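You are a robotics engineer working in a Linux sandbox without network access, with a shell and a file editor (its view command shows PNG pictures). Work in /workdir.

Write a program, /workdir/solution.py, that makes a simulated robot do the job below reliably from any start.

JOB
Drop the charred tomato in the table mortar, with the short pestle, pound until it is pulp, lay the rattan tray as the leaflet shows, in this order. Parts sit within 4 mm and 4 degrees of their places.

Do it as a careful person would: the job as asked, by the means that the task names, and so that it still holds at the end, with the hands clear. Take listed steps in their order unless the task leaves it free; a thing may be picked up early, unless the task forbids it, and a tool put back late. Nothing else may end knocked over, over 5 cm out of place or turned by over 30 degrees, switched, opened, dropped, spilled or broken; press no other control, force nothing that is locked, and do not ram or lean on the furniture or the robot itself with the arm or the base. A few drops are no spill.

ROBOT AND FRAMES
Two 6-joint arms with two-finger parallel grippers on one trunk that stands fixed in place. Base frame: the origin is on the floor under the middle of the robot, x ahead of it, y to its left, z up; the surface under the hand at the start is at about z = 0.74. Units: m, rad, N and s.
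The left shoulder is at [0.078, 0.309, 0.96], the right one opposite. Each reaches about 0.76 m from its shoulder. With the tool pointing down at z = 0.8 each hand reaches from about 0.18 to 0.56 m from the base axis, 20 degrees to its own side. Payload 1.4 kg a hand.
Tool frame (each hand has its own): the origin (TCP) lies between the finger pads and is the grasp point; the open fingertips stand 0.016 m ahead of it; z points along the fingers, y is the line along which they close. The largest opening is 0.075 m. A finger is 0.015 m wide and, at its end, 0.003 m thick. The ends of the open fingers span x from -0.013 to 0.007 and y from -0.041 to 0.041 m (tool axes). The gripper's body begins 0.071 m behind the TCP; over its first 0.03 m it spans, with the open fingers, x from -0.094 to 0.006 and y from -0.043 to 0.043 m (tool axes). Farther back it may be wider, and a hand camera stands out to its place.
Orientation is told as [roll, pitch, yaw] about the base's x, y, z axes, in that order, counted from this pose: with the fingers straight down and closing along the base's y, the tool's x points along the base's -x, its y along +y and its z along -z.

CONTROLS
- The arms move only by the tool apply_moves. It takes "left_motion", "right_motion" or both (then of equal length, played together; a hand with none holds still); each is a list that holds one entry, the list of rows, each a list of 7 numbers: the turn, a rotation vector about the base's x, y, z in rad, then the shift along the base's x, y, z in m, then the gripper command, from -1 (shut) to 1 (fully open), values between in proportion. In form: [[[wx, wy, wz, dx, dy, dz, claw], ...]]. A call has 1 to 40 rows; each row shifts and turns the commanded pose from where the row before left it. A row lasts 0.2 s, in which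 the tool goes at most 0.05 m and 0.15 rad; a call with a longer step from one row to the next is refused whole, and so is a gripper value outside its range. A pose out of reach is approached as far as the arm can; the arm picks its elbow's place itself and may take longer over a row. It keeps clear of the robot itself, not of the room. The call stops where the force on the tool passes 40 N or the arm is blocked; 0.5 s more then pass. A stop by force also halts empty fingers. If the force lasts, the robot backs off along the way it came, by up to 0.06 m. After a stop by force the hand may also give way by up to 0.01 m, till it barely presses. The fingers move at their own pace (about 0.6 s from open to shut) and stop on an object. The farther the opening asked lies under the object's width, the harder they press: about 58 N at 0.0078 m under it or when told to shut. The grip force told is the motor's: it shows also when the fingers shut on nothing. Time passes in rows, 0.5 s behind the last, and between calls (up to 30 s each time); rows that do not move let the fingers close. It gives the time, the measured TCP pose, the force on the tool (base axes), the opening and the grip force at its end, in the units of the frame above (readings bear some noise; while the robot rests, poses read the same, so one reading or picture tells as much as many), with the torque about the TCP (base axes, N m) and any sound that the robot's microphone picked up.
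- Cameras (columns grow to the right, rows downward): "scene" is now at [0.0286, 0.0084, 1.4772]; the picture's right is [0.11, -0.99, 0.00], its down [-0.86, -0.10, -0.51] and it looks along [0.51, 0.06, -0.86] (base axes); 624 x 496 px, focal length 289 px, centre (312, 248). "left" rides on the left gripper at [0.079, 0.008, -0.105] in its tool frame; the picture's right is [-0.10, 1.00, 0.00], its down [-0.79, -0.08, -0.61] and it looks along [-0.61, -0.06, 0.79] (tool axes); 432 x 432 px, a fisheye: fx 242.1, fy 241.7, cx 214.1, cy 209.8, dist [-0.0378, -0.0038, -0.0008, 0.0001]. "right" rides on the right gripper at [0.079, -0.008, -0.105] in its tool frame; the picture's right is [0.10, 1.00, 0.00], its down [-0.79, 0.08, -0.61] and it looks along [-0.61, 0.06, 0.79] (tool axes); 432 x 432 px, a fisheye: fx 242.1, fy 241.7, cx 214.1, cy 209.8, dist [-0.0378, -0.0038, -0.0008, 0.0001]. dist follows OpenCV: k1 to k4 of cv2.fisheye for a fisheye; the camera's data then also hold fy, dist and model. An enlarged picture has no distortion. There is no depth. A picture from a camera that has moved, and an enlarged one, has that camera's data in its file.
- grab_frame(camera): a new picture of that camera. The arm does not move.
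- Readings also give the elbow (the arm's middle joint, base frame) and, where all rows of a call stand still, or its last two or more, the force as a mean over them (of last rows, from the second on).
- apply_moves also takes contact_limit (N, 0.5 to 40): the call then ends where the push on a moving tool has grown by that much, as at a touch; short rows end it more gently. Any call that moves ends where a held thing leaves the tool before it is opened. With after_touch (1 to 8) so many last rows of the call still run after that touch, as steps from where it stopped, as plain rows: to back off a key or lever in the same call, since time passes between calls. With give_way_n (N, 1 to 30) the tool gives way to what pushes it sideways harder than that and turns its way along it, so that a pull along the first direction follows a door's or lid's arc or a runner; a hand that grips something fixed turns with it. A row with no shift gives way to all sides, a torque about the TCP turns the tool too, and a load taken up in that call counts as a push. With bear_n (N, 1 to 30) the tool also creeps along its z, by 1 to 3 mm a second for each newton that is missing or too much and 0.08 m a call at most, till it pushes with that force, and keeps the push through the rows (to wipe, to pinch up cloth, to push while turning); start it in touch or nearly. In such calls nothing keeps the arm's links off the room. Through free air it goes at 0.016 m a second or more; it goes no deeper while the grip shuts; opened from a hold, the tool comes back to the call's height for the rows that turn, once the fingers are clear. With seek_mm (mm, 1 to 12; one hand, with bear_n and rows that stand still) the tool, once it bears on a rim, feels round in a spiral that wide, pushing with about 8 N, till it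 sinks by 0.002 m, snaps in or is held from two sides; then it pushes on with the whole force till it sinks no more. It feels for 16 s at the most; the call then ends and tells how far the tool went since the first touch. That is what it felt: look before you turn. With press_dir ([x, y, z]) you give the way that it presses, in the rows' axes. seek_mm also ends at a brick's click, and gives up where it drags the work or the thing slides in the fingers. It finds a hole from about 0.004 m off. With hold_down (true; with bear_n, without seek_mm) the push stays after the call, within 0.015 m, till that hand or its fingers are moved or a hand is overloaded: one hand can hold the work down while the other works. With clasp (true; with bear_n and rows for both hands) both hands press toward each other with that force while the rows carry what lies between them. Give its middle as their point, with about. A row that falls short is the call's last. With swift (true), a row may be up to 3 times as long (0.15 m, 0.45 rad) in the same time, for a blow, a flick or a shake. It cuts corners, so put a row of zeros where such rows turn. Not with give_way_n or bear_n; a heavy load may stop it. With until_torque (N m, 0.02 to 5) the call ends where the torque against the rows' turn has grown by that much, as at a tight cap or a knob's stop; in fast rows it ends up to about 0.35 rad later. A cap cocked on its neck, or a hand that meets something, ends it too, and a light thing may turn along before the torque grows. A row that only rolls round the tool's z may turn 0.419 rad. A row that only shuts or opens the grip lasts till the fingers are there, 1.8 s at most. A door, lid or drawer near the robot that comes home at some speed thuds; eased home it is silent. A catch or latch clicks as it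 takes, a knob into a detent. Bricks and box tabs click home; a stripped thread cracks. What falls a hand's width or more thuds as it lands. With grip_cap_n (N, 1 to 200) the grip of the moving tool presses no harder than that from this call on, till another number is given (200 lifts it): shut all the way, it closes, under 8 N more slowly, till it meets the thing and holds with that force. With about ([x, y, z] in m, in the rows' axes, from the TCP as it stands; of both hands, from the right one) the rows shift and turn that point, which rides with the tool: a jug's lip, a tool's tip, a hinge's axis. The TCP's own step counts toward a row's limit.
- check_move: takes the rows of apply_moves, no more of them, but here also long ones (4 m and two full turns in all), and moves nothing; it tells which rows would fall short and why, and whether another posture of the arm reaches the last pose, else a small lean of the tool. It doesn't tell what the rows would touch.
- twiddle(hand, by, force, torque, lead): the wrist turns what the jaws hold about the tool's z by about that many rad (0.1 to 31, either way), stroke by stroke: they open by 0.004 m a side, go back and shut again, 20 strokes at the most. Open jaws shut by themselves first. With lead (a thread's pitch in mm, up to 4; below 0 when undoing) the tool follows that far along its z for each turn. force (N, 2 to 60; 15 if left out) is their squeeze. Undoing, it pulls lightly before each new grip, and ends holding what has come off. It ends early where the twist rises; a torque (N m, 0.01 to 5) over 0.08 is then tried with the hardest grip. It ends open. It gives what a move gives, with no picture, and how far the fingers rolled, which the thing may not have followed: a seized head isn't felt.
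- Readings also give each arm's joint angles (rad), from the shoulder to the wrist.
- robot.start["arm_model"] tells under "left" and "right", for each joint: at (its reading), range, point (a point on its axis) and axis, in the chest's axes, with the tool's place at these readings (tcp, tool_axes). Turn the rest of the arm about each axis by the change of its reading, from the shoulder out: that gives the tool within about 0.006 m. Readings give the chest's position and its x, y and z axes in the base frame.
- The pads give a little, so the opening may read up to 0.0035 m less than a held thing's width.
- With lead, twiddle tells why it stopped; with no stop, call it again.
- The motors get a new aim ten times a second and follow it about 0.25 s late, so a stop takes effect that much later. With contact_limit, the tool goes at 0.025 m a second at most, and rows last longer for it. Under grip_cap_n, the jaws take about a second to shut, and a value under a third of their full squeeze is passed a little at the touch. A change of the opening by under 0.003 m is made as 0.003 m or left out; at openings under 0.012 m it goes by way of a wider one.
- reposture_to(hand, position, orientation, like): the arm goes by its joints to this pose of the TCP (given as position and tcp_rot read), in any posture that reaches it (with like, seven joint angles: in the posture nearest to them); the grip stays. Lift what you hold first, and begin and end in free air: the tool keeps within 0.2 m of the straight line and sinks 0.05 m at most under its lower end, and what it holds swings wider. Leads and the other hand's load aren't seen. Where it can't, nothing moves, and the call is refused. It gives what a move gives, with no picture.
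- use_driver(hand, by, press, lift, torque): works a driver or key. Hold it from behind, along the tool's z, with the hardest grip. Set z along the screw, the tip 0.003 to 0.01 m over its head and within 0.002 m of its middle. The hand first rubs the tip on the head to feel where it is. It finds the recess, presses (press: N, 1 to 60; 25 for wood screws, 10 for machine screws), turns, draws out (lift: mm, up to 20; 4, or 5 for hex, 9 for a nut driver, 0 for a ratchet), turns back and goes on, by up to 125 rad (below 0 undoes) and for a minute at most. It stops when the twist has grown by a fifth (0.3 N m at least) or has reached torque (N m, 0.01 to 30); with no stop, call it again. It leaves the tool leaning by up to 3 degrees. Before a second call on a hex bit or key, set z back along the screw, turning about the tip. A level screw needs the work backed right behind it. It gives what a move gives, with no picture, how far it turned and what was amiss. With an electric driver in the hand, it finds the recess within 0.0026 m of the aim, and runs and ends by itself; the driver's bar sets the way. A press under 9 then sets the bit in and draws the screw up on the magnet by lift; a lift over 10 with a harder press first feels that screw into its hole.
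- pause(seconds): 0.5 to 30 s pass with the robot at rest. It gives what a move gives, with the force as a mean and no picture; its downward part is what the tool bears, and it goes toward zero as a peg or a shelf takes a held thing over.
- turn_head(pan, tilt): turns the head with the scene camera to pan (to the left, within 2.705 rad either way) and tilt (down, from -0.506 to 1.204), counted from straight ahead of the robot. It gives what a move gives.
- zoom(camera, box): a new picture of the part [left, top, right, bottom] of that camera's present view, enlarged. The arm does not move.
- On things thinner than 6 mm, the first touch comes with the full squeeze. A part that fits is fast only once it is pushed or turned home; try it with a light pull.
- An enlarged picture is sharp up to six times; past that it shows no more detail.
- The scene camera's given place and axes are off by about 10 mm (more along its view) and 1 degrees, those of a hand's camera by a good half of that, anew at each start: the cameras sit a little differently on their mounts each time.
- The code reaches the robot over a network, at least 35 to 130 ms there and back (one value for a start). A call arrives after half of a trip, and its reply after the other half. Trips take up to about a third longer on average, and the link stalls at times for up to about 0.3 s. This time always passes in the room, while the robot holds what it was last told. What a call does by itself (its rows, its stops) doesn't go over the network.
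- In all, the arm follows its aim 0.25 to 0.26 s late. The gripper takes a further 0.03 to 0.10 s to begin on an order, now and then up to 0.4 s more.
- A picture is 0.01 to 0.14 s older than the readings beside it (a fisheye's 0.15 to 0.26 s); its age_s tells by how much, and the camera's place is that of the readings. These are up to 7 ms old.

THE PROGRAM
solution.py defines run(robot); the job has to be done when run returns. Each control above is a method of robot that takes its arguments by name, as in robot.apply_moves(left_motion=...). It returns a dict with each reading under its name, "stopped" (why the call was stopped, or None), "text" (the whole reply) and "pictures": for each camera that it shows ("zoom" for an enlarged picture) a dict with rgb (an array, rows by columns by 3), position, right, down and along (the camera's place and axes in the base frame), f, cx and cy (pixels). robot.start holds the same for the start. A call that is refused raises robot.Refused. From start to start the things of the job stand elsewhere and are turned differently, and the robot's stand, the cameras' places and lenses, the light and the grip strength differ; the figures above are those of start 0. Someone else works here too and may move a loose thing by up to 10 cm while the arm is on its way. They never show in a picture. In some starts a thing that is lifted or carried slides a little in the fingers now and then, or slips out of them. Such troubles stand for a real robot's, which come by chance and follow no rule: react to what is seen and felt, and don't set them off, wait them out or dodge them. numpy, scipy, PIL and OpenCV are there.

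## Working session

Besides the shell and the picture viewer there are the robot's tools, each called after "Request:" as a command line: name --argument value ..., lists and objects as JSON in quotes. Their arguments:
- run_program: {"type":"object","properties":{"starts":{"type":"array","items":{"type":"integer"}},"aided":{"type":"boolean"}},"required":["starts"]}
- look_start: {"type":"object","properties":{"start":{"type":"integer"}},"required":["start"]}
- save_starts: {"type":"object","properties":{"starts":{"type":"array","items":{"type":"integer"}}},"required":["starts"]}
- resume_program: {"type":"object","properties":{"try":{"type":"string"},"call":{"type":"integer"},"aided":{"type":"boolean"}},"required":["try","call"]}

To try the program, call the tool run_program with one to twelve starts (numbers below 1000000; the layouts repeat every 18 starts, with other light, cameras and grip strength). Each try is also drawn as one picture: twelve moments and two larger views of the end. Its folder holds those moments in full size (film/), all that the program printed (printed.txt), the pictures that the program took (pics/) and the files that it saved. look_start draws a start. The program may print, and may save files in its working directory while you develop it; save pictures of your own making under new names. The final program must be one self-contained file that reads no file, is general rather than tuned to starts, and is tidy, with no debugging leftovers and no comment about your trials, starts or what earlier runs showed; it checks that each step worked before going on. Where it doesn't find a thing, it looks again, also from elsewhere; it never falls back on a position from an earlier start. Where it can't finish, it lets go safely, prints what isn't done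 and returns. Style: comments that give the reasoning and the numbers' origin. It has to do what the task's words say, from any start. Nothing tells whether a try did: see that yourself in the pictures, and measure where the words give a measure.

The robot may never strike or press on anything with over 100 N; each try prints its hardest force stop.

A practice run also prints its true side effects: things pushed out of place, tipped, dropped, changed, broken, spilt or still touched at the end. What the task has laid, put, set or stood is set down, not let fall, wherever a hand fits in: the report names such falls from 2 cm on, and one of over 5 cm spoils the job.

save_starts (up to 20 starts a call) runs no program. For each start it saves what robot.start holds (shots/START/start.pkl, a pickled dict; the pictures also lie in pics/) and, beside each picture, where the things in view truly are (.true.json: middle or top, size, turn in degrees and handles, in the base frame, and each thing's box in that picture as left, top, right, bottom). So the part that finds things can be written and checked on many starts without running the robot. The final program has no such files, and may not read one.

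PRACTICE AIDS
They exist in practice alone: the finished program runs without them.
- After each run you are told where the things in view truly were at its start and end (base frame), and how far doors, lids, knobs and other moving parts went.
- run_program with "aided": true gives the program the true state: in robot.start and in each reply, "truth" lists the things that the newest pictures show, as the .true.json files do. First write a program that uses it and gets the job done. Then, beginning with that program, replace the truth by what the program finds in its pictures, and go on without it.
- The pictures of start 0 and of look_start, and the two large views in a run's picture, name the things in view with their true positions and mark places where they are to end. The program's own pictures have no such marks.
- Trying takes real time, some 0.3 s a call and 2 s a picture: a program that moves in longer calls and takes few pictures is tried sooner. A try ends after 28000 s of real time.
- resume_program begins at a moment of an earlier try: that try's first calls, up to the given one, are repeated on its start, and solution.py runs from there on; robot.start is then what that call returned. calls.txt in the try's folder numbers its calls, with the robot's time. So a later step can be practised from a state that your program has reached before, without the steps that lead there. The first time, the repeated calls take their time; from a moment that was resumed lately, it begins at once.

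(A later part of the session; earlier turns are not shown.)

```bash
cd /workdir/dev; cat src/70_arm*
```

```text
# ---------------------------------------------------------------------------------------------
# An arm: where its tool truly is, and how to get it somewhere
# ---------------------------------------------------------------------------------------------

# What lies between the readings and the true pose: the joints' zeros (6), their give per N m
# (6), shift and tilt of the shoulder (6), shift and turn of the tool (6).  Usual value and spread.
USUAL_ERRORS = np.r_[np.zeros(6), 0, 0.0007, 0.001, 0.003, 0, 0, np.zeros(12)]
ERROR_SPREAD = np.r_[[0.04] * 6, [0.001] * 6, [0.015] * 3, [0.012] * 3, [0.002] * 3, [0.007] * 3]
PLAY = doubt(0.8 * MM, 0.8 * MM, 0.003, 0.003)  # backlash, which no fixed model explains
NO_LEFTOVER = np.zeros(3), np.eye(3)
SAG = 0.012     # at long reach, friction may leave the tool this much lower than elsewhere


class Arm:
    def __init__(self, robot, table, hand):
        self.robot, self.table, self.hand = robot, table, hand
        self.reading = robot.start
        self.aim = p, axes = self.read_pose()
        self.opening = FULL_OPENING
        picture = robot.start["pictures"][hand]
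        self.cast = colour_cast(picture["rgb"])
        view = View(picture, self.cast)
        self.mount = (view.p - p) @ axes, axes.T @ view.axes
        self.forget()
        self.load = self.hold = None    # the thing held, and its pose in the tool frame
        self.origin = None              # the place it was taken from, and the tool's axes there
        self.free_trail = np.zeros(6)   # of the joints, when they last bore no weight to speak of
        self.tried = []                 # poses in which a pick went wrong

    # --- where the tool is ---

    def forget(self):
        self.errors, self.sightings, self.calibrated = USUAL_ERRORS, [], False
        self.leftover = NO_LEFTOVER     # of the last sighting, beyond the model

    def read(self, name):
        return np.array(self.reading[f"{self.hand}_{name}"])

    def read_pose(self):
        roll, pitch, yaw = self.read("tcp_rot")
        return self.read("position"), turn("z", yaw) @ turn("y", pitch) @ turn("x", roll) @ DOWN

    def joints(self):
        return inverse(self.hand, *self.read_pose())

    def trail(self):
        return inverse(self.hand, *self.aim) - self.joints()

    def modelled_pose(self, q, errors):
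        zeros, give, stand, tool = errors.reshape(4, 6)
        p, axes = forward(self.hand, q + zeros + give * gravity_torque(self.hand, q))[:2]
        p = p + apply(axes, tool[:3]) - shoulder(self.hand)
        return (shoulder(self.hand) + stand[:3] + apply(rot(stand[3:]), p),
                rot(stand[3:]) @ axes @ rot(tool[3:]))

    def pose(self):
        """The tool's true position and axes."""
        p, axes = self.modelled_pose(self.joints(), self.errors)
        return p + self.leftover[0], self.leftover[1] @ axes

    def solve(self, p, axes):
        """The joint readings at which the tool truly has this pose."""
        zeros, give, stand, tool = self.errors.reshape(4, 6)
        axes = rot(-stand[3:]) @ self.leftover[1].T @ axes @ rot(-tool[3:])
        p = apply(rot(-stand[3:]), p - self.leftover[0] - stand[:3] - shoulder(self.hand))
        q = inverse(self.hand, p + shoulder(self.hand) - apply(axes, tool[:3]), axes) - zeros
        return q - give * gravity_torque(self.hand, q)

    def obstacles(self):
        return [t for t in self.table.things if t is not self.load]

    def take_up(self, thing):
        p, axes = self.pose()
        self.load, self.hold = thing, Thing(thing.kind, (thing.p - p) @ axes, axes.T @ thing.axes)

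    def holds_load(self):
        return self.load is not None and self.read("grip_width") > 0.3 * GRASPS[self.load.kind].width

    def follow_load(self):
        if self.load is not None:
            p, axes = self.pose()
            self.load.p, self.load.axes = p + axes @ self.hold.p, axes @ self.hold.axes

    # --- looking ---

    def picture(self):
        """A hand picture, posed in the tool frame."""
        view = View(self.robot.grab_frame(camera=self.hand)["pictures"][self.hand], self.cast)
        view.p, view.axes = self.mount
        return view

    def locate(self, view, q):
        """Finds the tool's true pose in its picture, taken at these joint readings."""
        def tool_pose():
            seen = view.axes @ self.mount[1].T
            return view.p - seen @ self.mount[0], seen

        p, axes = self.modelled_pose(q, self.errors)
        p, axes = p + self.leftover[0], self.leftover[1] @ axes
        view.p, view.axes = p + axes @ self.mount[0], axes @ self.mount[1]
        if not self.calibrated:
            marks = self.table.weave.marks(view, self.table.things, 0.05)
            if marks is None:
                return
            fit([view], {}, reaches=(20, 6, 3), camera=(p, doubt(0.05, 0.05, 0.25, 0.25)), marks=marks)
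        marks = self.table.weave.marks(view, self.table.things, 6 * MM)
        nearby = {t.copy(): KNOWN for t in self.obstacles()
                  if t.kind != "tomato" and norm(t.middle - view.p) < 0.35 + t.size}
        hiding = [t for t in self.table.things if t is self.load or t.kind == "tomato"]
        spread = fit([view], nearby, hiding, (10, 5, 3, 2), (tool_pose()[0], 1.5 * PLAY), marks)
        p, axes = tool_pose()
        # The mortar's weight bends the arm in a way that the model leaves out.
        if self.load is None or self.load.kind != "mortar":
            weight = np.linalg.inv(np.linalg.cholesky(spread + np.diag(PLAY ** 2)))
            self.sightings.append((q, p, axes, weight))
            self.refit()
        modelled = self.modelled_pose(q, self.errors)
        self.leftover = p - modelled[0], axes @ modelled[1].T
        self.follow_load()

    def refit(self):
        q, seen_p, seen_axes, weights = map(np.array, zip(*self.sightings))

        def misfit(errors):
            p, axes = self.modelled_pose(q, errors)
            twist = np.cross(axes, seen_axes, axis=1).sum(2) / 2
            off = apply(weights, np.hstack([seen_p - p, twist])).ravel()
            return np.r_[off / (1 + (off / 3) ** 2) ** 0.25, (errors - USUAL_ERRORS) / ERROR_SPREAD]

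        self.errors = least_squares(misfit, self.errors, x_scale=ERROR_SPREAD, ftol=1e-4).x

    def look(self, fresh=False):
        """Takes a hand picture, and from it the pose of the tool and of what it holds."""
        view = self.picture()
        mask_gripper(view, self.read("grip_width"))
        self.locate(view, self.joints())
        if self.load is not None:
            self.check_hold(view, fresh)
        return view

    def check_hold(self, view, fresh):
        """Measures how the load lies in the fingers.

        A fresh grip always shifts it a little, and may tip it.  Later it seldom slides, so then
        a new pose has to explain the picture clearly better than the old one.
        """
        mask_rings(view, self.table.tray)
        others, lean = self.obstacles(), 0.002 if self.load.kind in ROUND else 0.1
        (p, axes), poses = self.pose(), [self.load]
        guesses = [(np.zeros(3), (4, 3, 2)), (np.zeros(3), (16, 10, 6, 3, 2))]
        if fresh and self.load.kind not in ROUND:
            guesses += [(side * lean * axis, (10, 6, 3, 2)) for axis in axes.T[:2] for side in (1, -1)]
        for tip, reaches in guesses:
            held = Thing(self.load.kind, p + rot(tip) @ (self.load.p - p), rot(tip) @ self.load.axes)
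            held.held_at = p
            fit([view], {held: doubt(1.5 * MM, 3 * MM, lean, lean)}, others, reaches)
            poses.append(held)
        scores = np.array([support(view, held, others) for held in poses])
        scores[:2] += -1 if fresh else 0.2, 0.04
        self.load.p, self.load.axes = poses[scores.argmax()].p, poses[scores.argmax()].axes
        self.take_up(self.load)

    def calibrate(self):
        """Looks at the weave from several sides, high enough for the readings' errors not to matter."""
        tray, shots = self.table.tray.p, []
        toward = np.arctan2(*(tray - shoulder(self.hand))[1::-1])
        for back, swing, tilt in ((0.05, 0, 0.25), (0.09, 0.9, 0.3), (0.12, 0, 0.55), (0.09, -0.7, 0.3)):
            axes = tool_axes(toward + swing, tilt)
            self.travel(self.within_reach(tray + 0.22 * UP - back * heading(toward), axes), axes)
            shots.append((self.picture(), self.joints()))
        self.mount = find_mount([view for view, _ in shots], self.read("grip_width"))
        for view, q in shots:
            view.p, view.axes = self.mount
            mask_gripper(view, self.read("grip_width"))
            self.locate(view, q)
        if len(self.sightings) < 3:
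            raise Setback(f"the {self.hand} hand's camera does not find the tray's weave")
        self.calibrated = True

    # --- moving ---

    def play(self, rows, **options):
        """Runs rows of (turn, shift) at the present opening.  Rows that are too long are split."""
        claw, limit = 2 * self.opening / FULL_OPENING - 1, 3 if options.get("swift") else 1
        parts = [int(max(norm(row[:3]) / 0.148, norm(row[3:]) / 0.049) / limit) + 1 for row in rows]
        rows = [[*map(float, row / n), float(claw)] for row, n in zip(rows, parts) for _ in range(n)]
        for first in range(0, len(rows), 40):
            motion = rows[first:first + 40]
            self.reading = self.robot.apply_moves(**{f"{self.hand}_motion": [motion]}, **options)
            for row in motion:
                self.aim = self.aim[0] + row[3:6], rot(row[:3]) @ self.aim[1]
            self.follow_load()
            # After a stop or a shortfall the robot counts on from where the tool has got to.
            if self.reading["stopped"] or "out of reach" in self.reading["text"]:
                self.aim = self.read_pose()
                raise Setback(self.reading["stopped"] or f"the {self.hand} arm fell short")
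        if self.load is not None and not self.holds_load():
            raise Setback(f"the {self.load.kind} is not between the fingers")

    def follow(self, path, rest=1, **options):
        """Aims the joints along a path."""
        rows, (p, axes) = [], self.aim
        for next_p, next_axes in zip(*forward(self.hand, path)[:2]):
            rows.append(np.r_[rotvec(next_axes @ axes.T), next_p - p])
            p, axes = next_p, next_axes
        self.play(rows + [np.zeros(6)] * rest, **options)

    def nudge(self, shift, twist=np.zeros(3), **options):
        self.play([np.r_[twist, shift], np.zeros(6)], **options)

    def grip(self, opening, rows=3, **options):
        self.opening = opening
        self.play([np.zeros(6)] * rows, **options)

    def within_reach(self, p, axes):
        """The positions, each drawn toward the shoulder as far as the joints need."""
        inward = unit((shoulder(self.hand) - p) * [1, 1, 0])
        options = p + np.multiply.outer(np.arange(0, 0.2, 0.002), inward)
        q = self.solve(options, axes)
        reached = (q[..., 2] > JOINT_MIN[2]) & (q[..., 3] < JOINT_MAX[3])
        return p + 0.002 * reached.argmax(0)[..., None] * inward

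    def route(self, start, goal):
        """A joint path up, across and down that leaves good room, and the room all along it."""
        centres, radii, _ = gripper_spheres(max(self.opening, self.read("grip_width")))
        wanted = 3 * SAG
        if self.load is not None:
            skin = self.hold.p + self.hold.shape.skin(200) @ self.hold.axes.T
            centres, radii = np.vstack([centres, skin]), np.r_[radii, np.zeros(len(skin))]
            wanted += SAG * (self.load.kind == "mortar")
        best, least = None, np.inf
        for bow, height in lattice((0, 0.08, -0.08, 0.16, -0.16),
                                   np.arange(min(start[0][2], goal[0][2], 1.05), 1.06, 0.015)):
            cost = 10 * height + 5 * abs(bow)
            if cost > least:
                continue
            raised = [(np.r_[p[:2], max(p[2], height)], axes) for p, axes in (start, goal)]
            legs = leg(start, raised[0]), leg(*raised, bow), leg(raised[1], goal)
            p, axes = (np.concatenate(part) for part in zip(*legs))
            # Behind the tray stands the leaflet, so no detour leads out that way.
            if p[:, 0].max() > max(start[0][0], goal[0][0], self.table.tray.p[0]) + 0.01:
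                continue
            p = self.within_reach(p, axes)
            path = self.solve(p, axes)
            room = (gaps(carried_along(centres, p, axes), self.obstacles()) - radii).min(1)
            cost += (np.maximum(0, 1 - room[1:] / wanted) ** 2 * norm(np.diff(p, axis=0))).sum() / 0.005
            if cost < least and all(r.min() > min(0, r[0]) - give for r, give in
                                    ((joint_room(path), 0.02), (room, MM))):
                best, least = (path, room), cost
        if best is None:
            raise Setback(f"the {self.hand} arm has no clear way")
        return best

    def travel(self, p, axes):
        """Goes to a pose in free air.  It slows down where room is scarce, since it cuts corners."""
        if self.load is None or self.load.kind != "mortar":
            self.leftover = NO_LEFTOVER
        path, room = self.route(self.pose(), (p, axes))
        self.follow(paced(self.hand, path, np.clip(0.7 * room[1:], 0.012, 0.04)), rest=2)

    def glide(self, p, axes, pace=0.015):
        """A straight move, aimed beyond the goal by as much as the joints now trail their aim."""
        self.follow(paced(self.hand, self.solve(*leg(self.pose(), (p, axes))), pace) + self.trail())

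    def settle(self, p, axes, across, up, point=np.zeros(3)):
        """Nudges the aim till a point of the tool frame is where this pose would have it.

        Every nudge scatters by 0.7 mm sideways and up to 3 mm in height.  So a small error is
        only partly made good, lest the arm hunt, and the tolerances widen by and by.
        """
        for count in range(12):
            now_p, now_axes = self.pose()
            off, twist = p + axes @ point - now_p - now_axes @ point, rotvec(axes @ now_axes.T)
            if max(norm(off[:2]) / across, abs(off[2]) / up, norm(twist) / 0.025) < 1 + count / 10:
                return
            off -= off.clip(-3 * MM, 3 * MM) * [0.15, 0.15, 0.4]
            self.nudge(off - np.cross(0.7 * twist, now_axes @ point), 0.7 * twist)

    def lower(self, goal):
        """Lowers the load's foot to goal, keeping it in line.  Tells how far above that it stops.

        The arm pushes with about 0.5 N for each millimetre that it lags, so it gives up at 6 N.
        """
        if self.load.kind != "mortar":
            self.free_trail = self.trail()
        lag = 0
        while (off := goal - self.load.p)[2] < -0.8 * MM and lag < 12 * MM:
            step, before = min(6 * MM, 1.5 * MM - off[2]), self.load.p[2]
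            self.nudge(np.r_[0.7 * off[:2], -step])
            lag += step - (before - self.load.p[2])
        return -off[2]

    def relax(self):
        """Takes the strain out of the arm but for a slight push down, or it would spring when freed."""
        p, axes = forward(self.hand, self.joints() + self.free_trail)[:2]
        row = np.r_[rotvec(axes @ self.aim[1].T), p - 2 * MM * UP - self.aim[0]]
        if norm(row[3:]) > 5 * MM:
            self.play([row / 3] * 3 + [np.zeros(6)])

    def rest_pose(self):
        """Beside the shoulder, out of the scene camera's view of the table; a load stays upright."""
        azimuth = 0.4 * SIDE[self.hand]
        axes = tool_axes(azimuth, 0.25) if self.load is None else swung(self.pose()[1], azimuth)
        return np.array([0.25, 0.46 * SIDE[self.hand], 1.03 if self.load is None else 0.98]), axes

    def park(self):
        if norm(self.pose()[0] - self.rest_pose()[0]) > 0.04:
            self.travel(*self.rest_pose())


def azimuth_of(axes):
    return np.arctan2(-axes[0, 1], axes[1, 1])


def swung(axes, azimuth):
    """The tool's axes turned about the vertical to this azimuth."""
    return turn("z", azimuth - azimuth_of(axes)) @ axes


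def leg(start, goal, bow=0.0):
    """Poses about a centimetre apart from start to goal, on a line that bulges sideways by bow.

    The turn about the vertical goes by the front, as the wrist must, even if that is longer.
    """
    shift, swing = goal[0] - start[0], azimuth_of(goal[1]) - azimuth_of(start[1])
    rest = rotvec(turn("z", -swing) @ goal[1] @ start[1].T)
    shares = np.linspace(0, 1, 2 + int(max(norm(shift) / 0.012, np.hypot(swing, norm(rest)) / 0.06)))
    bulge = np.outer(np.sin(np.pi * shares), bow * unit(np.cross(UP, shift)))
    return (start[0] + np.outer(shares, shift) + bulge,
            np.array([turn("z", s * swing) @ rot(s * rest) @ start[1] for s in shares]))


def paced(hand, path, pace):
    """A joint path cut into rows, eased at both ends, in which the tool goes at most pace.

    A nearly straight elbow lags far behind the other joints unless it is moved slowly.
    """
    steps, bend = abs(np.diff(path, axis=0)), np.maximum(path[1:, 2] - STRAIGHT_ELBOW, 0.2)
    rows = np.max([norm(np.diff(forward(hand, path)[0], axis=0)) / pace, steps.max(1) / 0.12,
                   steps[:, 2] / (0.15 * bend)], axis=0)
    clock = np.r_[0, np.cumsum(rows + 1e-9)]
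    ticks = np.cumsum(np.r_[0.4, np.ones(int(clock[-1] + 0.2)), 0.4])
    return np.column_stack([np.interp(ticks / ticks[-1], clock / clock[-1], q) for q in path.T])
```

```bash
cd /workdir/dev; cat src/80_handling*
```

```text
# ---------------------------------------------------------------------------------------------
# Picking and placing
# ---------------------------------------------------------------------------------------------

class Grasp:
    """How a part is held.  Given in mm, N and degrees."""

    def __init__(self, height, ahead, width, force, tilt, entry, wall=0, flare=0):
        self.height = height * MM   # of the gripped point over the part's foot
        self.pad = np.array([ahead / 3 - 3, 0, ahead]) * MM  # where that point lies between the fingers
        self.width = width * MM     # of the part there
        self.force = force
        self.tilt = np.radians(tilt)    # of the tool, where reach leaves a choice
        self.entry = entry * MM     # depth of the ring or vessel that the part goes into
        self.wall = wall * MM       # vessels too wide for the jaws are held by the wall, this far out
        self.flare = np.radians(flare)  # of that wall
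        self.opening = self.width + (24 if flare else 18) * MM


# Soft food dents from 7 N on, and the jaws overshoot a light squeeze a little.
GRASPS = {
    "tomato": Grasp(17, 5, 48, 5, 15, entry=66),
    "pestle": Grasp(108, 0, 23, 200, 10, entry=40),
    "mortar": Grasp(68, 0, 10, 200, 22, entry=8, wall=47.1, flare=16.7),
    "aubergine": Grasp(19, 9, 38, 15, 20, entry=6),
    "basket": Grasp(59, -1, 5, 25, 22, entry=6, wall=36.1),
    "rice ball": Grasp(27, 12, 54, 4, 15, entry=55),
    "lid": Grasp(47.5, 6, 19, 30, 20, entry=28),
}
TILTS = np.radians(np.arange(0, 64, 3))
SWINGS = np.radians(np.arange(-96, 97, 6))
HOVER = 0.014   # over the thing or its place, for the look before the last stretch


def way_out(axes):
    """The steepest way up along the pads, which lean with a flared wall."""
    return UP - axes[..., 1] * axes[..., 2:, 1]


def stance_cost(arm, p, axes, opening, obstacles, rise):
    """What speaks against each tool pose and the way out of it; inf where it won't do."""
    axes = axes[..., None, :, :]
    p = p[..., None, :] + np.linspace(0, rise, 3 if rise else 1)[:, None] * way_out(axes)
    slack = joint_room(arm.solve(p, axes)).min(-1)
    cost, usable = np.full(slack.shape, np.inf), slack > 0.04
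    if usable.any():
        centres, radii, wanted = gripper_spheres(opening)
        swept = carried_along(centres, p[usable], axes[usable])
        room = ((gaps(swept, obstacles) - radii) / wanted).min(1)
        tightest = np.array([room[:, wanted < 6 * MM].min(1), room[:, wanted > 6 * MM].min(1)])
        cost[usable] = np.where(tightest.min(0) > 0.3, (np.maximum(0, 2 - tightest) ** 2).sum(0), np.inf)
    return cost + np.maximum(0, 1 - slack / 0.25) ** 2


def bearing(arm, point):
    return np.arctan2(*(point - shoulder(arm.hand))[1::-1])


def grasp_poses(arm, kind, foot):
    """Tool poses that hold a part standing at foot: by tilt, by side of the wall, by swing."""
    grasp = GRASPS[kind]
    tilt, side, swing = np.meshgrid(TILTS, (1, -1) if grasp.wall else (0,), SWINGS, indexing="ij")
    azimuth = bearing(arm, foot) + swing
    axes = tool_axes(azimuth, tilt, -side * grasp.flare)
    spot = foot + grasp.height * UP + (side * grasp.wall)[..., None] * heading(azimuth + np.pi / 2)
    return spot - apply(axes, grasp.pad), axes


def pick_rise(kind):
    """From the grip up to where the fingertips are clear of the part."""
    grasp = GRASPS[kind]
    return SHAPES[kind].height - grasp.height + 0.016 - grasp.pad[2] + HOVER


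def release_opening(kind):
    """In a basket there is room only to ease the jaws off a rice ball."""
    return GRASPS[kind].opening - (15 if kind == "rice ball" else 12 if kind == "tomato" else 6) * MM


def place_costs(arm, kind, p, axes, obstacles):
    """Costs of letting go in these poses, and how far over its seat the part must stay.

    Only a round part is ever let go above its seat, and only where the fingers fit no deeper.
    """
    rise, opening = GRASPS[kind].entry + HOVER, release_opening(kind)
    gap = np.zeros(p.shape[:-1])
    if kind not in ROUND:
        return stance_cost(arm, p, axes, opening, obstacles, rise) + 0.2 * SWINGS ** 2, gap
    highest = 0.006 if kind == "aubergine" else 0.034
    way_in = stance_cost(arm, p + highest * UP, axes, opening, obstacles, rise - highest)
    best, going = np.full(gap.shape, np.inf), np.isfinite(way_in)
    for height in np.arange(0, highest + MM, 2 * MM)[::-1]:
        cost = np.full(gap.shape, np.inf)
        cost[going] = stance_cost(arm, p[going] + height * UP, axes[going], opening, obstacles, 0)
        cost += way_in + height / (3 * MM)
        gap[cost < best] = height
        best, going = np.minimum(best, cost), np.isfinite(cost)
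    return best + 0.2 * SWINGS ** 2, gap


def plan(arm, things, place):
    """The cheapest way to bring one of the things to place: (cost, thing, grasp pose).

    A part has to stand upright at both ends, so the tool has the same tilt at both.
    """
    kind, best = things[0].kind, (np.inf, None, None)
    grasp = GRASPS[kind]
    around = [t for t in arm.table.things if t not in things or norm(t.p - place) > t.size]
    placing = place_costs(arm, kind, *grasp_poses(arm, kind, place), around)[0].min(2, keepdims=True)
    for thing in things if np.isfinite(placing).any() else ():
        p, axes = grasp_poses(arm, kind, thing.p)
        p, axes = thing.p + (p - thing.p) @ upright(thing.axes[:, 2]), upright(thing.axes[:, 2]).T @ axes
        cost = stance_cost(arm, p, axes, grasp.opening, arm.table.things, pick_rise(kind))
        cost += placing + 0.2 * SWINGS ** 2 + 2 * (TILTS[:, None, None] - grasp.tilt) ** 2
        sight_line = carried_along(np.outer([0.3, 0.5, 0.7], CAMERA), p, axes)
        cost += gaps(sight_line, [t for t in arm.table.things if t is not thing]).min(-1) < 5 * MM
        for tried_p, tried_axes in arm.tried:
            cost += 2 * np.exp(-(norm(p - tried_p) / 0.03) ** 2 - (norm(norm(axes - tried_axes)) / 0.4) ** 2)
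        k = np.unravel_index(cost.argmin(), cost.shape)
        if cost[k] < best[0]:
            best = cost[k], thing, (p[k], axes[k])
    return best


def upright(axis):
    """The least turn that sets this axis vertical."""
    return rot(unit(np.cross(axis, UP)) * np.arccos(np.clip(axis[2], -1, 1)))


def sight(arm, thing):
    """Looks for the thing where it is believed to be, and corrects that belief."""
    table, near = arm.table, np.arange(-0.012, 0.0121, 0.002)
    others = [t for t in table.things if t is not thing]
    for _ in range(2):
        view = arm.look()
        if thing is None or (thing is table.tray and table.weave.marks(view, table.things, 3 * MM)):
            return
        if mostly_hidden(view, thing, others):
            return
        found = [thing.copy()]
        fit([view], {found[0]: doubt(3 * MM, 0.5 * MM, 0.02)}, others, (4, 2))
        found += candidates(view, thing.kind, thing.p + lattice(near, near, [0]), others,
                            doubt(0.01, 0.5 * MM, 0.02), thing.axes, count=1)
        # Chance fits reach a likeness of 0.6, but hardly just where the thing is expected.
        scores = [likeness(view, t, others) - 0.3 * (norm(t.middle - thing.middle) > 4 * MM) for t in found]
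        if max(scores) > 0.35:
            if thing is not table.tray:
                thing.p = thing.p + (found[np.argmax(scores)].middle - thing.middle) * [1, 1, 0]
            return
        arm.grip(arm.opening)
    raise Setback(f"the {thing.kind} is not where it was")


def pick(arm, thing, pose):
    grasp, offset, axes = GRASPS[thing.kind], pose[0] - thing.p, pose[1]
    above = offset + pick_rise(thing.kind) * way_out(axes)
    arm.tried.append(pose)
    arm.opening = grasp.opening
    arm.travel(thing.p + above + SAG / 2 * UP, axes)
    sight(arm, thing)
    arm.settle(thing.p + above, axes, 3 * MM, SAG)
    arm.glide(thing.p + offset, axes)
    sight(arm, thing)
    arm.settle(thing.p + offset, axes, MM, 1.3 * MM)
    arm.origin = Place(None, arm.table.footing(thing.kind, thing.p)), axes
    arm.free_trail = arm.trail()
    arm.take_up(thing)
    arm.grip(0, rows=8, grip_cap_n=grasp.force)
    if abs(arm.read("grip_width") - grasp.width + MM) > 3 * MM + 0.2 * grasp.width:
        let_go(arm)
        raise Setback(f"the fingers missed the {thing.kind}")
    p, axes = arm.pose()
    arm.glide(p + pick_rise(thing.kind) * UP, axes)
    arm.look(fresh=True)
    arm.tried.clear()


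def holding_pose(arm, foot, axes):
    """The tool pose nearest to these axes at which the load stands upright at foot."""
    axes = upright(axes @ arm.hold.axes[:, 2]) @ axes
    return foot - axes @ arm.hold.p, axes


def placing_stance(arm, place):
    """The best tool axes for setting the load down as it now lies in the hand, and the gap left."""
    axes = swung(holding_pose(arm, place, arm.pose()[1])[1], bearing(arm, place) + SWINGS)
    cost, gap = place_costs(arm, arm.load.kind, place - apply(axes, arm.hold.p), axes, arm.obstacles())
    if not np.isfinite(cost.min()):
        raise Setback(f"the {arm.load.kind} cannot be set down as it is held")
    return axes[cost.argmin()], gap[cost.argmin()]


def put(arm, place, axes=None):
    """Sets the load down.  It is lined up just over the rim, so that the last stretch is short."""
    thing, entry, gap = arm.load, GRASPS[arm.load.kind].entry, 0
    exact = 4 * MM if thing.kind == "tomato" or place.vessel is None else MM
    if axes is None:
        axes, gap = placing_stance(arm, place.p)
    arm.travel(*holding_pose(arm, place.p + (entry + HOVER + SAG) * UP, axes))
    sight(arm, place.vessel)
    # If it catches on the rim, the pictures were a little off: it then tries round the place.
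    for shift in [np.zeros(3)] * 2 + list(1.5 * MM * heading(np.radians([0, 180, 90, 270]))):
        gate = shift + (entry + 7 * MM) * UP
        arm.glide(*holding_pose(arm, place.p + gate, axes))
        sight(arm, place.vessel)
        arm.settle(*holding_pose(arm, place.p + gate, axes), exact, 4 * MM, arm.hold.p)
        if arm.lower(place.p + shift + (gap and gap + 4 * MM) * UP) < 3 * MM + exact:
            break
        arm.relax()
    else:
        raise Setback(f"the {thing.kind} does not go into its place")
    if gap:
        arm.settle(*holding_pose(arm, place.p + gap * UP, axes), 0.7 * exact, 1.5 * exact, arm.hold.p)
    else:
        arm.relax()
    let_go(arm, cramped=thing.kind == "rice ball" and place.vessel is not None)
    thing.p, thing.axes = np.r_[thing.p[:2], place.p[2]], np.eye(3)


def pound(arm, mortar):
    """Strikes, harder by and by, till the pestle goes down to the floor where the tomato was."""
    floor = Place(mortar, SEATS["tomato"][1] * UP)
    axes = placing_stance(arm, floor.p + 0.03 * UP)[0]
    arm.travel(*holding_pose(arm, mortar.p + (mortar.shape.height + HOVER + SAG) * UP, axes))
    left = SHAPES["tomato"].height
    for blow in range(30):
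        if blow % 3 == 0:
            sight(arm, mortar)
        stroke = min(0.035 + 0.01 * (blow // 6), 0.065)
        raised = holding_pose(arm, floor.p + (max(left - 0.014, 0) + stroke) * UP, axes)
        arm.follow(paced(arm.hand, arm.solve(*leg(arm.pose(), raised)), 0.03))
        arm.settle(*raised, 3 * MM, 4 * MM, arm.hold.p)
        try:
            arm.nudge(-stroke * UP, swift=True)
            left = (arm.load.p - floor.p)[2]
        except Setback:
            arm.grip(0)     # a stop on force is no mishap here, so long as the pestle is still held
        if left < 6 * MM:
            break
    arm.glide(*holding_pose(arm, mortar.p + (mortar.shape.height + HOVER) * UP, axes))
    return left < 6 * MM


def let_go(arm, cramped=False):
    kind = arm.load.kind
    arm.load = arm.hold = None
    eased = arm.read("grip_width") + 4 * MM
    arm.grip(eased if cramped else max(release_opening(kind), eased + 2 * MM), rows=4)
    # Opened in a basket the fingers would wedge there and lift it, so they close again a little.
    # If they then still find the ball, they had no room to open, and try a little higher.
    for _ in range(4 if cramped else 0):
        arm.grip(0.045, rows=5)
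        if arm.read("grip_width") < 0.048:
            break
        arm.nudge(4 * MM * UP)
        arm.grip(release_opening(kind), rows=4)
    p, axes = arm.pose()
    above = p + max(pick_rise(kind), GRASPS[kind].entry) * way_out(axes)
    arm.glide(arm.within_reach(above, axes), axes)
```

```bash
cd /workdir/dev; cat src/90_job*; cat wrap.py; cat build.py
```

```text
# ---------------------------------------------------------------------------------------------
# The job
# ---------------------------------------------------------------------------------------------

# The steps in their order; from the mortar on they are the leaflet's.
STEPS = {"tomato": "the tomato in the mortar", "pulp": "the tomato pounded to pulp",
         "pestle": "the pestle back in its cup", "mortar": "the mortar in the tray's middle ring",
         "aubergine": "an aubergine in each small ring", "basket": "a basket in each large ring",
         "rice ball": "a rice ball in each basket", "lid": "a lid on each basket"}
TOLERANCE = 4 * MM
NEARBY = 0.015      # a part this near its place is in or on its vessel


class Job:
    def __init__(self, robot):
        self.robot, self.table = robot, Table(robot)
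        self.arms = [Arm(robot, self.table, hand) for hand in SIDE]
        self.whole_tomato, self.pulped = None, False
        self.settings = {}  # how often each part has been set into a place
        self.passed = set()  # the steps that have once been seen done

    # --- looking ---

    def prepare(self):
        for arm in self.arms:
            arm.forget()
            arm.park()
        self.table.survey()
        before = self.table.tray.p
        for arm in self.arms:
            arm.calibrate()
            arm.park()
        self.review()
        if norm(self.table.tray.p - before) > 2 * MM:
            raise Setback("the tray was moved while the arms were measured against it")
        self.scout()

    def review(self):
        for arm in self.arms:
            arm.park()
        self.table.review([arm.load for arm in self.arms])

    def scout(self):
        """The hands look for whatever the scene camera misses."""
        table = self.table
        for spot in [np.r_[mat.mean(0), TABLE] for mat in table.mats] + [table.tray.p]:
            arm = min(self.arms, key=lambda a: norm(shoulder(a.hand) - spot))
            if table.missing() and arm.load is None:
                axes = tool_axes(bearing(arm, spot), 0.3)
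                arm.travel(arm.within_reach(spot + [-0.02, 0, 0.22], axes), axes)
                table.search([arm.look()])
                arm.park()

    def unfilled(self, kind, allowed):
        """The places that lack a thing of this kind, and the things that are in no place."""
        things, empty = self.table.all(kind), []
        for place in self.table.places(kind):
            seated = [t for t in things if norm(t.p - place.p) < allowed(t) and t.lean < PERCHED]
            things = [t for t in things if t not in seated]
            empty += [] if seated else [place]
        return empty, things

    def leeway(self, thing):
        """How far off its place a part is left alone.

        Their rings leave mortar and baskets 3 mm of play, so these only have to stand in them.
        An aubergine has more play: it gets the tolerance less the scene camera's error of 1 mm.
        That widens with each setting, as one more would hardly do better, and once the step is
        passed.  Other parts are centred by their vessels or lie too deep in them to be taken
        again, and a filled basket has no room for a finger.
        """
        filled = any(norm((t.p - thing.p)[:2]) < NEARBY for t in self.table.all("rice ball"))
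        if thing.kind not in RINGS or filled:
            return NEARBY
        settings = 5 if thing.kind in self.passed else self.settings.get(thing, 1)
        return TOLERANCE + (-1 if thing.kind == "aubergine" else 0.5) * MM + 0.4 * MM * (settings - 1)

    def done(self, step, allowed=None):
        if step == "pulp" or (step == "tomato" and self.whole_tomato):
            return step == "tomato" or self.pulped
        return (len(self.table.places(step)) == STOCK[step]
                and not self.unfilled(step, allowed or self.leeway)[0])

    # --- carrying ---

    def is_free(self, thing, spots):
        """Whether the thing would have 15 mm to spare at each of these spots."""
        return np.all([(norm((spots - t.p)[..., :2]) > t.shape.radius + thing.shape.radius + 0.015)
                       | (t is self.table.tray) * (spots[..., 2] > TABLE + TRAY_FLOOR / 2)
                       for t in self.table.things if t is not thing], axis=0)

    def spare_places(self, thing, awkwardness):
        """A few free places for the thing off the tray, the least awkward first."""
        table, radius = self.table, min(thing.shape.radius, 0.04)   # the mortar's foot is no wider
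        spots = table.ground(table.tray.p + lattice(np.arange(-0.3, 0.1, 0.01),
                                                    np.arange(-0.5, 0.5, 0.01), [0]))
        # Between the mats there is sure to be table, but a mat's rim is no place to stand.
        between = cv2.convexHull(np.vstack(table.mats).astype(np.float32))[:, 0]
        spots = spots[(depth_within(between, spots) > radius) & self.is_free(thing, spots)
                      & (abs(table.inside_mats(spots)) > radius + 0.012)
                      & (spots[:, 2] < TABLE + TRAY_FLOOR / 2) & (norm(spots - thing.p) > 0.02)]
        chosen = []
        for spot in sorted(spots, key=awkwardness):
            if len(chosen) < 7 and all(norm(spot - other) > 0.05 for other in chosen):
                chosen.append(spot)
        return [Place(None, spot) for spot in chosen]

    def spare_rings(self, thing):
        rings = self.table.places(thing.kind) if thing.kind in RINGS else []
        return [ring for ring in rings if self.is_free(thing, ring.p)]

    def direct(self, things, place):
        """The cheaper arm's way to bring one of the things to place: its cost and its moves."""
        plans = [(*plan(arm, things, place.p)[:2], arm) for arm in self.arms]
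        cost, thing, arm = min(plans, key=lambda option: option[0])
        return cost, [(arm, thing, place)] if thing else []

    def roundabout(self, first, stop, things, place):
        """The same with one of the first things brought to a stop beforehand."""
        cost, moves = self.direct(first, stop)
        if moves:
            moved = moves[0][1]
            origin, moved.p = moved.p, stop.p
            more, rest = self.direct([moved] if moved in things else things, place)
            moved.p = origin
            cost, moves = cost + more + 2, moves + rest
        return cost, moves

    def moves(self, things, place):
        """The moves that bring one of the things to place.

        Where no arm does that well, the thing is set down on the way for the other arm.  Where
        it is hemmed in, a neighbour is set aside; not the pestle, which cannot stand by itself.
        """
        def out_of_reach(spot):
            return max(norm(spot - shoulder(hand)) for hand in SIDE)

        def clearance(spot):
            return min(norm(spot - t.p) for t in things)

        # A comfortable move costs under 3, and a tight vessel adds up to 11 to that.
        options, fair = [self.direct(things, place)], 3 + 11 * (things[0].kind in ("tomato", "rice ball"))
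        if options[0][0] > fair:
            stops = self.spare_rings(things[0]) + self.spare_places(things[0], out_of_reach)
            options += [self.roundabout(things, stop, things, place) for stop in stops]
        neighbours = [t for t in self.table.things
                      if t.kind in GRASPS and t.kind != "pestle" and t not in things]
        for other in sorted(neighbours, key=lambda t: clearance(t.p) - t.shape.radius)[:3]:
            if not any(np.isfinite(cost) for cost, _ in options):
                stops = self.spare_places(other, lambda spot: -clearance(spot))
                options += [self.roundabout([other], stop, things, place) for stop in stops]
        cost, moves = min(options, key=lambda option: option[0])
        if not np.isfinite(cost):
            raise Setback(f"no arm can bring the {things[0].kind} to its place")
        return moves

    def carry(self, things, place):
        for arm, thing, stop in self.moves(things, place):
            pose = plan(arm, [thing], stop.p)[2]
            if pose is None or thing in self.table.lost:
                raise Setback(f"the {thing.kind} cannot be taken over")
            pick(arm, thing, pose)
            put(arm, stop)
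            self.settings[thing] = self.settings.get(thing, 0) + (stop is place)
            self.review()

    # --- the steps ---

    def lay(self, kind):
        """Brings one thing of this kind to a place that lacks one."""
        empty, things = self.unfilled(kind, self.leeway)
        if not (empty and things):
            raise Setback(f"a {kind if empty else SEATS[kind][0]} is not to be seen")
        for place in empty:
            askew = [t for t in things if norm((t.p - place.p)[:2]) < 2 * t.shape.radius]
            if askew:
                return self.carry(askew, place)
        return self.carry(things, empty[0])

    def make_pulp(self):
        table = self.table
        if not all(table.all(kind) for kind in ("pestle", "mortar", "cup")):
            raise Setback("pestle, cup and mortar are not all to be seen")
        pestle, mortar = table.all("pestle")[0], table.all("mortar")[0]
        arm, (_, _, pose) = min(((arm, plan(arm, [pestle], mortar.p + 0.05 * UP)) for arm in self.arms),
                                key=lambda option: option[1][0])
        if pose is None:
            raise Setback("no arm can bring the pestle to the mortar")
        # From here on the tomato loses its shape, and only its colour is watched.
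        self.whole_tomato = self.whole_tomato or table.redness(mortar)
        table.things, table.stock["tomato"] = [t for t in table.things if t.kind != "tomato"], 0
        pick(arm, pestle, pose)
        arm.origin = table.places("pestle")[0], arm.origin[1]
        flattened = pound(arm, mortar)
        put(arm, *arm.origin)
        self.review()
        # Pulp is at least 2.5 times as bright as the charred skin and the shade beside it.
        self.pulped = flattened and table.redness(mortar) > 1.6 * self.whole_tomato

    def recover(self):
        """Frees the hands and finds out how things stand.  A load goes back where it came from."""
        for arm in self.arms:
            if arm.load is not None:
                try:
                    arm.grip(0, rows=8)
                except Setback:
                    self.table.lose(arm.load)
                    arm.load = arm.hold = None
        self.review()
        for arm in self.arms:
            if arm.load is not None:
                place, axes = arm.origin
                # Should this fail as well, the next attempt goes to a free place near by.
                for spare in self.spare_places(arm.load, lambda spot: abs(norm(spot - place.p) - 0.04))[:1]:
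                    arm.origin = spare, None
                if place.vessel is None and not self.is_free(arm.load, place.p):
                    place, axes = arm.origin
                put(arm, place, axes)
                self.review()
        self.scout()

    def insist(self, action, times=3):
        """Does something, anew after each setback; the last one is passed on."""
        for _ in range(times - 1):
            try:
                return action()
            except (Setback, self.robot.Refused) as setback:
                print(f"Trying again: {setback}.")
        return action()

    def work(self):
        """Takes the first step that the pictures do not show as done, till none is left."""
        self.insist(self.prepare)
        attempts = {step: 5 + 3 * STOCK.get(step, 0) for step in STEPS}
        while step := next((step for step in STEPS if not self.done(step)), None):
            if attempts[step] == 0:
                raise Setback("too many attempts at one step")
            attempts[step] -= 1
            self.passed.update(list(STEPS)[:list(STEPS).index(step)])
            try:
                self.make_pulp() if step == "pulp" else self.lay(step)
            except (Setback, self.robot.Refused) as setback:
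                print(f"Trying again: {setback}.")
                self.insist(self.recover)

    def withdraw(self):
        """Sets down whatever is still held, on whatever is beneath it, and clears the hands."""
        for arm in self.arms:
            if arm.holds_load():
                arm.travel(*holding_pose(arm, arm.origin[0].p + 0.1 * UP, arm.pose()[1]))
                arm.lower(self.table.ground(arm.load.p))
                let_go(arm)
            arm.load = arm.hold = None
            arm.park()

    def report(self):
        for step, text in STEPS.items():
            # A pestle has more play in its cup than the parts on the tray are allowed.
            if not self.done(step, lambda thing: NEARBY if thing.kind == "pestle" else TOLERANCE):
                print(f"Not done: {text}.")


def run(robot):
    job = Job(robot)
    for stage in (job.work, lambda: job.insist(job.withdraw)):
        try:
            stage()
        except (Setback, robot.Refused) as setback:
            print(f"Giving up: {setback}.")
    job.report()
# ======== development wrapper ========
import pickle, time, copy, traceback, os, glob
cv2.setNumThreads(1)
np.set_printoptions(precision=1, suppress=True, linewidth=200)
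LOG = open('log.txt', 'w'); REC = open('rec.pkl', 'wb'); STATE = {'n': 0, 't': 0, 'job': None}
def log(*a): print(f"{STATE['n']:3d} {STATE['t']:.0f}", *a, file=LOG, flush=True)
def rec(kind, **k): pickle.dump(dict(kind=kind, n=STATE['n'], **k), REC); REC.flush()
def ser(t): return None if t is None else (t.kind, t.p.copy(), t.axes.copy())
def arm_state(a): return dict({k: copy.copy(v) for k, v in a.__dict__.items() if k not in ('robot', 'table', 'reading', 'load', 'hold', 'view', 'origin')}, reading={k: v for k, v in a.reading.items() if k not in ('pictures', 'arm_model', 'truth')}, hold=ser(a.hold), load=a.table.things.index(a.load) if a.load in a.table.things else None)
def table_state(T): return dict(things=[ser(t) for t in T.things], mats=T.mats, stock=dict(T.stock), cam=(T.camera.p, T.camera.axes), cast=T.cast)
class Spy:
    def __init__(s, r): s.r = r; s.start = r.start; s.Refused = r.Refused
    def __getattr__(s, name):
        def f(**k):
            o = getattr(s.r, name)(**k); STATE['n'] += 1; STATE['t'] = o.get('time', STATE['t'])
            rec('call', name=name, args=k, reply={a: b for a, b in o.items() if a != 'pictures'})
            extra = [l for l in o['text'].split('\n') if not l.startswith(('time', 'left', 'right', 'chest', 'head')) and l.strip()] if name == 'apply_moves' else []
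            if o.get('stopped') or any(w in o['text'] for w in ('sound', 'heard', 'reach', 'thud')): log('  !!', o.get('stopped'), extra)
            return o
        return f
def around(owner, name):
    def deco(fn):
        orig = owner[name] if isinstance(owner, dict) else getattr(owner, name)
        w = lambda *a, **k: fn(orig, *a, **k)
        owner.__setitem__(name, w) if isinstance(owner, dict) else setattr(owner, name, w)
    return deco
G = globals()
@around(Arm, 'look')
def _(orig, a, *x, **k):
    before = dict(arm=arm_state(a), table=table_state(a.table)); p0, R0 = a.pose(); h0 = ser(a.hold)
    try: return orig(a, *x, **k)
    finally:
        p, R = a.pose(); rec('look', before=before, arm=arm_state(a), table=table_state(a.table), pose=(p, R))
        log('  look', (p - p0) * 1e3, np.degrees(rotvec(R @ R0.T)), *(['held', (a.hold.p - h0[1]) * 1e3, np.degrees(rotvec(a.hold.axes @ h0[2].T)), 'lean %.1f' % np.degrees(a.load.lean)] if h0 and a.hold else []))
@around(Arm, 'calibrate')
def _(orig, a):
    m = a.mount[0]; orig(a); e = a.errors; log('calibrated', a.hand, len(a.sightings), 'mount', (a.mount[0] - m) * 1e3, np.degrees(e[:6]), e[12:15] * 1e3, np.degrees(e[15:18]))
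@around(Arm, 'settle')
def _(orig, a, p, axes, tol, up, point=np.zeros(3), **k):
    off = lambda: (a.pose()[0] + a.pose()[1] @ point - p - axes @ point) * 1e3
    o = off(); n = STATE['n']; r = orig(a, p, axes, tol, up, point, **k); log('  settle', STATE['n'] - n, o, off(), 'ang %.1f' % np.degrees(norm(rotvec(a.pose()[1] @ axes.T)))); return r
@around(Arm, 'take_up')
def _(orig, a, t): orig(a, t); log('  gripped w %.1f f %.1f' % (a.read('grip_width') * 1e3, a.read('grip_force')))
@around(G, 'sight')
def _(orig, a, t, *x, **k):
    p = t and t.p; r = orig(a, t, *x, **k)
    if t and t.kind != 'tray': log('  sight', t.kind, (t.p - p) * 1e3)
    return r
@around(G, 'pick')
def _(orig, a, t, pose, *x): log('PICK', a.hand, t.kind, t.p * 1e3, 'tilt %.0f' % np.degrees(np.arccos(-pose[1][2, 2]))); return orig(a, t, pose, *x)
@around(G, 'put')
def _(orig, a, place, *x): STATE['place'] = place; log(' PUT', place.p * 1e3); return orig(a, place, *x)
@around(G, 'let_go')
def _(orig, a, *x, **k): log('  release off', (a.load.p - STATE.get('place', a.load).p) * 1e3, 'lean %.1f' % np.degrees(a.load.lean), 'F', a.read('ft_force')); return orig(a, *x, **k)
@around(Table, 'read_tray')
def _(orig, T, v): orig(T, v); rec('weave', rgb=v.rgb.astype(np.uint8), pose=(v.p, v.axes), focal=v.focal, centre=v.centre, tray=ser(T.tray)); log('tray', T.tray.p * 1e3, round(np.degrees(rotvec(T.tray.axes)[2]), 1), 'missing', T.missing())
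@around(Table, 'review')
def _(orig, T, *x):
    before = table_state(T); old = {t: t.p for t in T.things}; n = STATE['n']; V = orig(T, *x)
    rec('review', first=n + 1, before=before, table=table_state(T), arms=[arm_state(a) for a in STATE['job'].arms], job={k: v for k, v in STATE['job'].__dict__.items() if isinstance(v, (bool, int, float, np.floating, np.bool_, set))})
    log('review', *[f'{t.kind} {(t.p - old[t]) * 1e3}' for t in T.things if t in old and norm(t.p - old[t]) > 1e-3], *[f'LOST {t.kind}' for t in old if t not in T.things], *[f'NEW {t.kind} {t.p * 1e3} {np.degrees(t.lean):.0f}' for t in T.things if t not in old]); return V
@around(Job, '__init__')
def _(orig, j, r): orig(j, r); STATE['job'] = j
@around(Setback, '__init__')
def _(orig, s, m): orig(s, m); log('SETBACK', m)
@around(Arm, 'play')
def _(orig, a, rows, **k):
    orig(a, rows, **k)
    if k.get('swift'): log('  blow', (a.load.p - a.table.all('mortar')[0].p) * 1e3, a.read('ft_force'))
@around(Job, 'carry')
def _(orig, j, things, place):
    orig(j, things, place); kind = things[0].kind
    log('DONE', kind, min(((t.p - place.p) * 1e3 for t in j.table.all(kind)), key=norm, default=None))
@around(Arm, 'route')
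def _(orig, a, s, g):
    r = orig(a, s, g); m = r[1][3:-3]
    if len(m) and m.min() < 0.015: log('  route room %.0f at %d/%d' % (m.min() * 1e3, m.argmin() + 3, len(r[1])))
    return r
@around(Arm, 'lower')
def _(orig, a, g): n = STATE['n']; r = orig(a, g); log('  lower', STATE['n'] - n, (a.load.p - g) * 1e3, 'F', a.read('ft_force')); return r
@around(Table, 'redness')
def _(orig, T, m): r = orig(T, m); log('redness %.0f' % r); return r
def records(d):
    f = open(d + '/rec.pkl', 'rb'); out = []
    while True:
        try: out.append(pickle.load(f))
        except EOFError: return out
def restore(robot, d, n):
    """The job as it was at the review that ended with call n."""
    import json
    from PIL import Image
    R = records(d); s = [r for r in R if r['kind'] == 'review' and r['n'] == n][0]; w = [r for r in R if r['kind'] == 'weave' and r['n'] <= n][0]
    robot.start = dict(robot.start, pictures={c: dict(json.load(open(f'{d}/pics/000_{c}.json')), rgb=np.array(Image.open(f'{d}/pics/000_{c}.png').convert('RGB'))) for c in ('scene', 'left', 'right')})
    open('parent.txt', 'w').write(d)
    j = Job(robot); T = j.table; t = s['table']; T.things = [Thing(*x) for x in t['things']]; T.tray = T.all('tray')[0]; T.mats, T.stock = t['mats'], t['stock']; T.camera.p, T.camera.axes = t['cam']
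    v = View(dict(robot.start['pictures']['scene'], rgb=w['rgb']), T.cast); v.p, v.axes = w['pose']; v.focal, v.centre = w['focal'], w['centre']; tr = Thing(*w['tray']); T.weave = Weave(v, tr, [tr]); T.weave.tray = T.tray; rec(**{k: x for k, x in w.items() if k != 'n'})
    for a, st in zip(j.arms, s['arms']): a.__dict__.update(st)
    j.__dict__.update(s['job'])
    return j
_run = G.get('run')
def run(robot):
    t0 = time.time(); c0 = time.process_time()
    try: G.get('experiment', _run)(Spy(robot))
    except Exception: log(traceback.format_exc()); print(traceback.format_exc()[-100:])
    log('end: real %.0f cpu %.0f' % (time.time() - t0, time.process_time() - c0))
import glob,sys
def source(): return ''.join(open(f).read() for f in sorted(glob.glob('/workdir/dev/src/*.py'))).rstrip()+'\n'
if __name__=='__main__':
    s=source(); open('/workdir/dev/sol.py','w').write(s)
    if len(sys.argv)>1:
        for f in sys.argv[1:]:
            if f!='final': s+='\n\n'+open(f).read()
        open('/workdir/solution.py','w').write(s)
```

```bash
cd /workdir/dev; python b2.py 'rice ball' 014_start27; python b2.py 'rice ball' 014_start34; cat b2.py; cat q1.py
```

```text
27 315 r49 pre(-11.9,0.0,2.9) *(-9.7,0.1,0.8) (-8.9,0.3,-0.6) *(-6.4,-0.1,2.8) end(-5.6,0.9,2.5)
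27 342 r14 pre(2.2,-0.2,1.1) *(0.4,0.0,0.0) (0.6,0.3,-0.4) (0.6,0.3,-0.9) end(0.0,0.1,-0.8)
27 370 r32 pre(0.2,0.9,-0.2) *(-1.7,0.3,1.4) (-0.4,0.4,0.7) (-0.8,0.3,0.6) end(-1.2,0.9,0.7)
34 302 r40 pre(1.2,1.6,1.6) *(-0.3,0.7,0.6) *(1.4,0.9,-0.3) (0.8,0.7,-0.2) end(1.0,0.5,-1.1)
34 335 r23 pre(0.4,1.2,-0.3) *(-0.9,0.7,1.2) *(0.6,1.0,-0.5) (0.7,1.4,-0.6) end(0.3,1.3,-0.6)
34 362 r14 pre(1.4,0.1,1.5) *(0.1,-0.2,0.2) (0.2,-0.1,0.7) (-0.0,-0.2,0.1) end(-0.5,-0.3,-0.5)
from ev import *
f=lambda v:'('+','.join('%.1f'%(x*1e3) for x in v)+')'
kind=sys.argv[1]
for d in sorted(sum([glob.glob(f'/workdir/runs/{a}*') for a in sys.argv[2:]],[])):
  R=records(d); F=frame(R); st=None; line=''; calls={r['n']:r for r in R if r['kind']=='call'}
  for r in R:
    if r['kind']=='look':
        if not(r['arm']['hold'] and r['arm']['hold'][0]==kind):
            if line: print(line)
            line=''; st=None; continue
        st=r['arm']; p,ax=r['pose']; Rz=turn('z',azimuth_of(ax)); h=Thing(*st['hold']); h0=Thing(*r['before']['arm']['hold'])
        tr,tilt=true_mid(calls[r['n']],kind,p+ax@mid(h),F)
        if not line: line=f"{d[23:]} {r['n']} {st['hand'][0]}{np.degrees(np.arccos(-ax[2,2])):.0f} pre{f((tr-p-ax@mid(h0))@Rz)}"
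        line+=f" {'*' if norm(h.p-h0.p)>1e-5 else ''}{f((tr-p-ax@mid(h))@Rz)}"
    if r['kind']=='call' and st and st['hand']+'_motion' in r['args']:
        m=np.array(r['args'][st['hand']+'_motion'][0])
        if m[0,6]>-1 or r['reply']['stopped']: st=None; line+=last; continue
        a=Arm.__new__(Arm); a.__dict__.update(st); a.reading=r['reply']; p,ax=a.pose(); h=Thing(*st['hold']); e=p+ax@mid(h); tr,tilt=true_mid(r,h.kind,e,F); last=f" end{f((tr-e)@Rz)}"
from ev import *
np.set_printoptions(precision=1)
d,h,kind=sys.argv[1:4]; a0,b0=map(int,sys.argv[4].split('-')); R=records(d); F=frame(R); st=None
for r in R:
    if r['kind']=='look' and r['arm']['hand']==h: st=r['arm']
    if r['kind']=='call' and a0<=r['n']<=b0 and h+'_motion' in r['args']:
        m=np.array(r['args'][h+'_motion'][0]); a=Arm.__new__(Arm); a.__dict__.update(st); a.reading=r['reply']; q=a.joints(); p,ax=a.modelled_pose(q,a.errors); e=p+ax@mid(Thing(*st['hold'])) if st['hold'] else p; tr,_=true_mid(r,kind,e,F)
        print(r['n'],len(m),m[:,3:6].sum(0)*1e3,'q',np.degrees(q),'rep',np.degrees(a.read('joint angles'))[[1,3,4]],'true-model',(tr-e)*1e3,[l[:150] for l in r['reply']['text'].split('\n') if 'reach' in l])
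print(np.degrees(st['errors'][:6]),st['errors'][6:12]*1e3,np.degrees(STRAIGHT_ELBOW))
```

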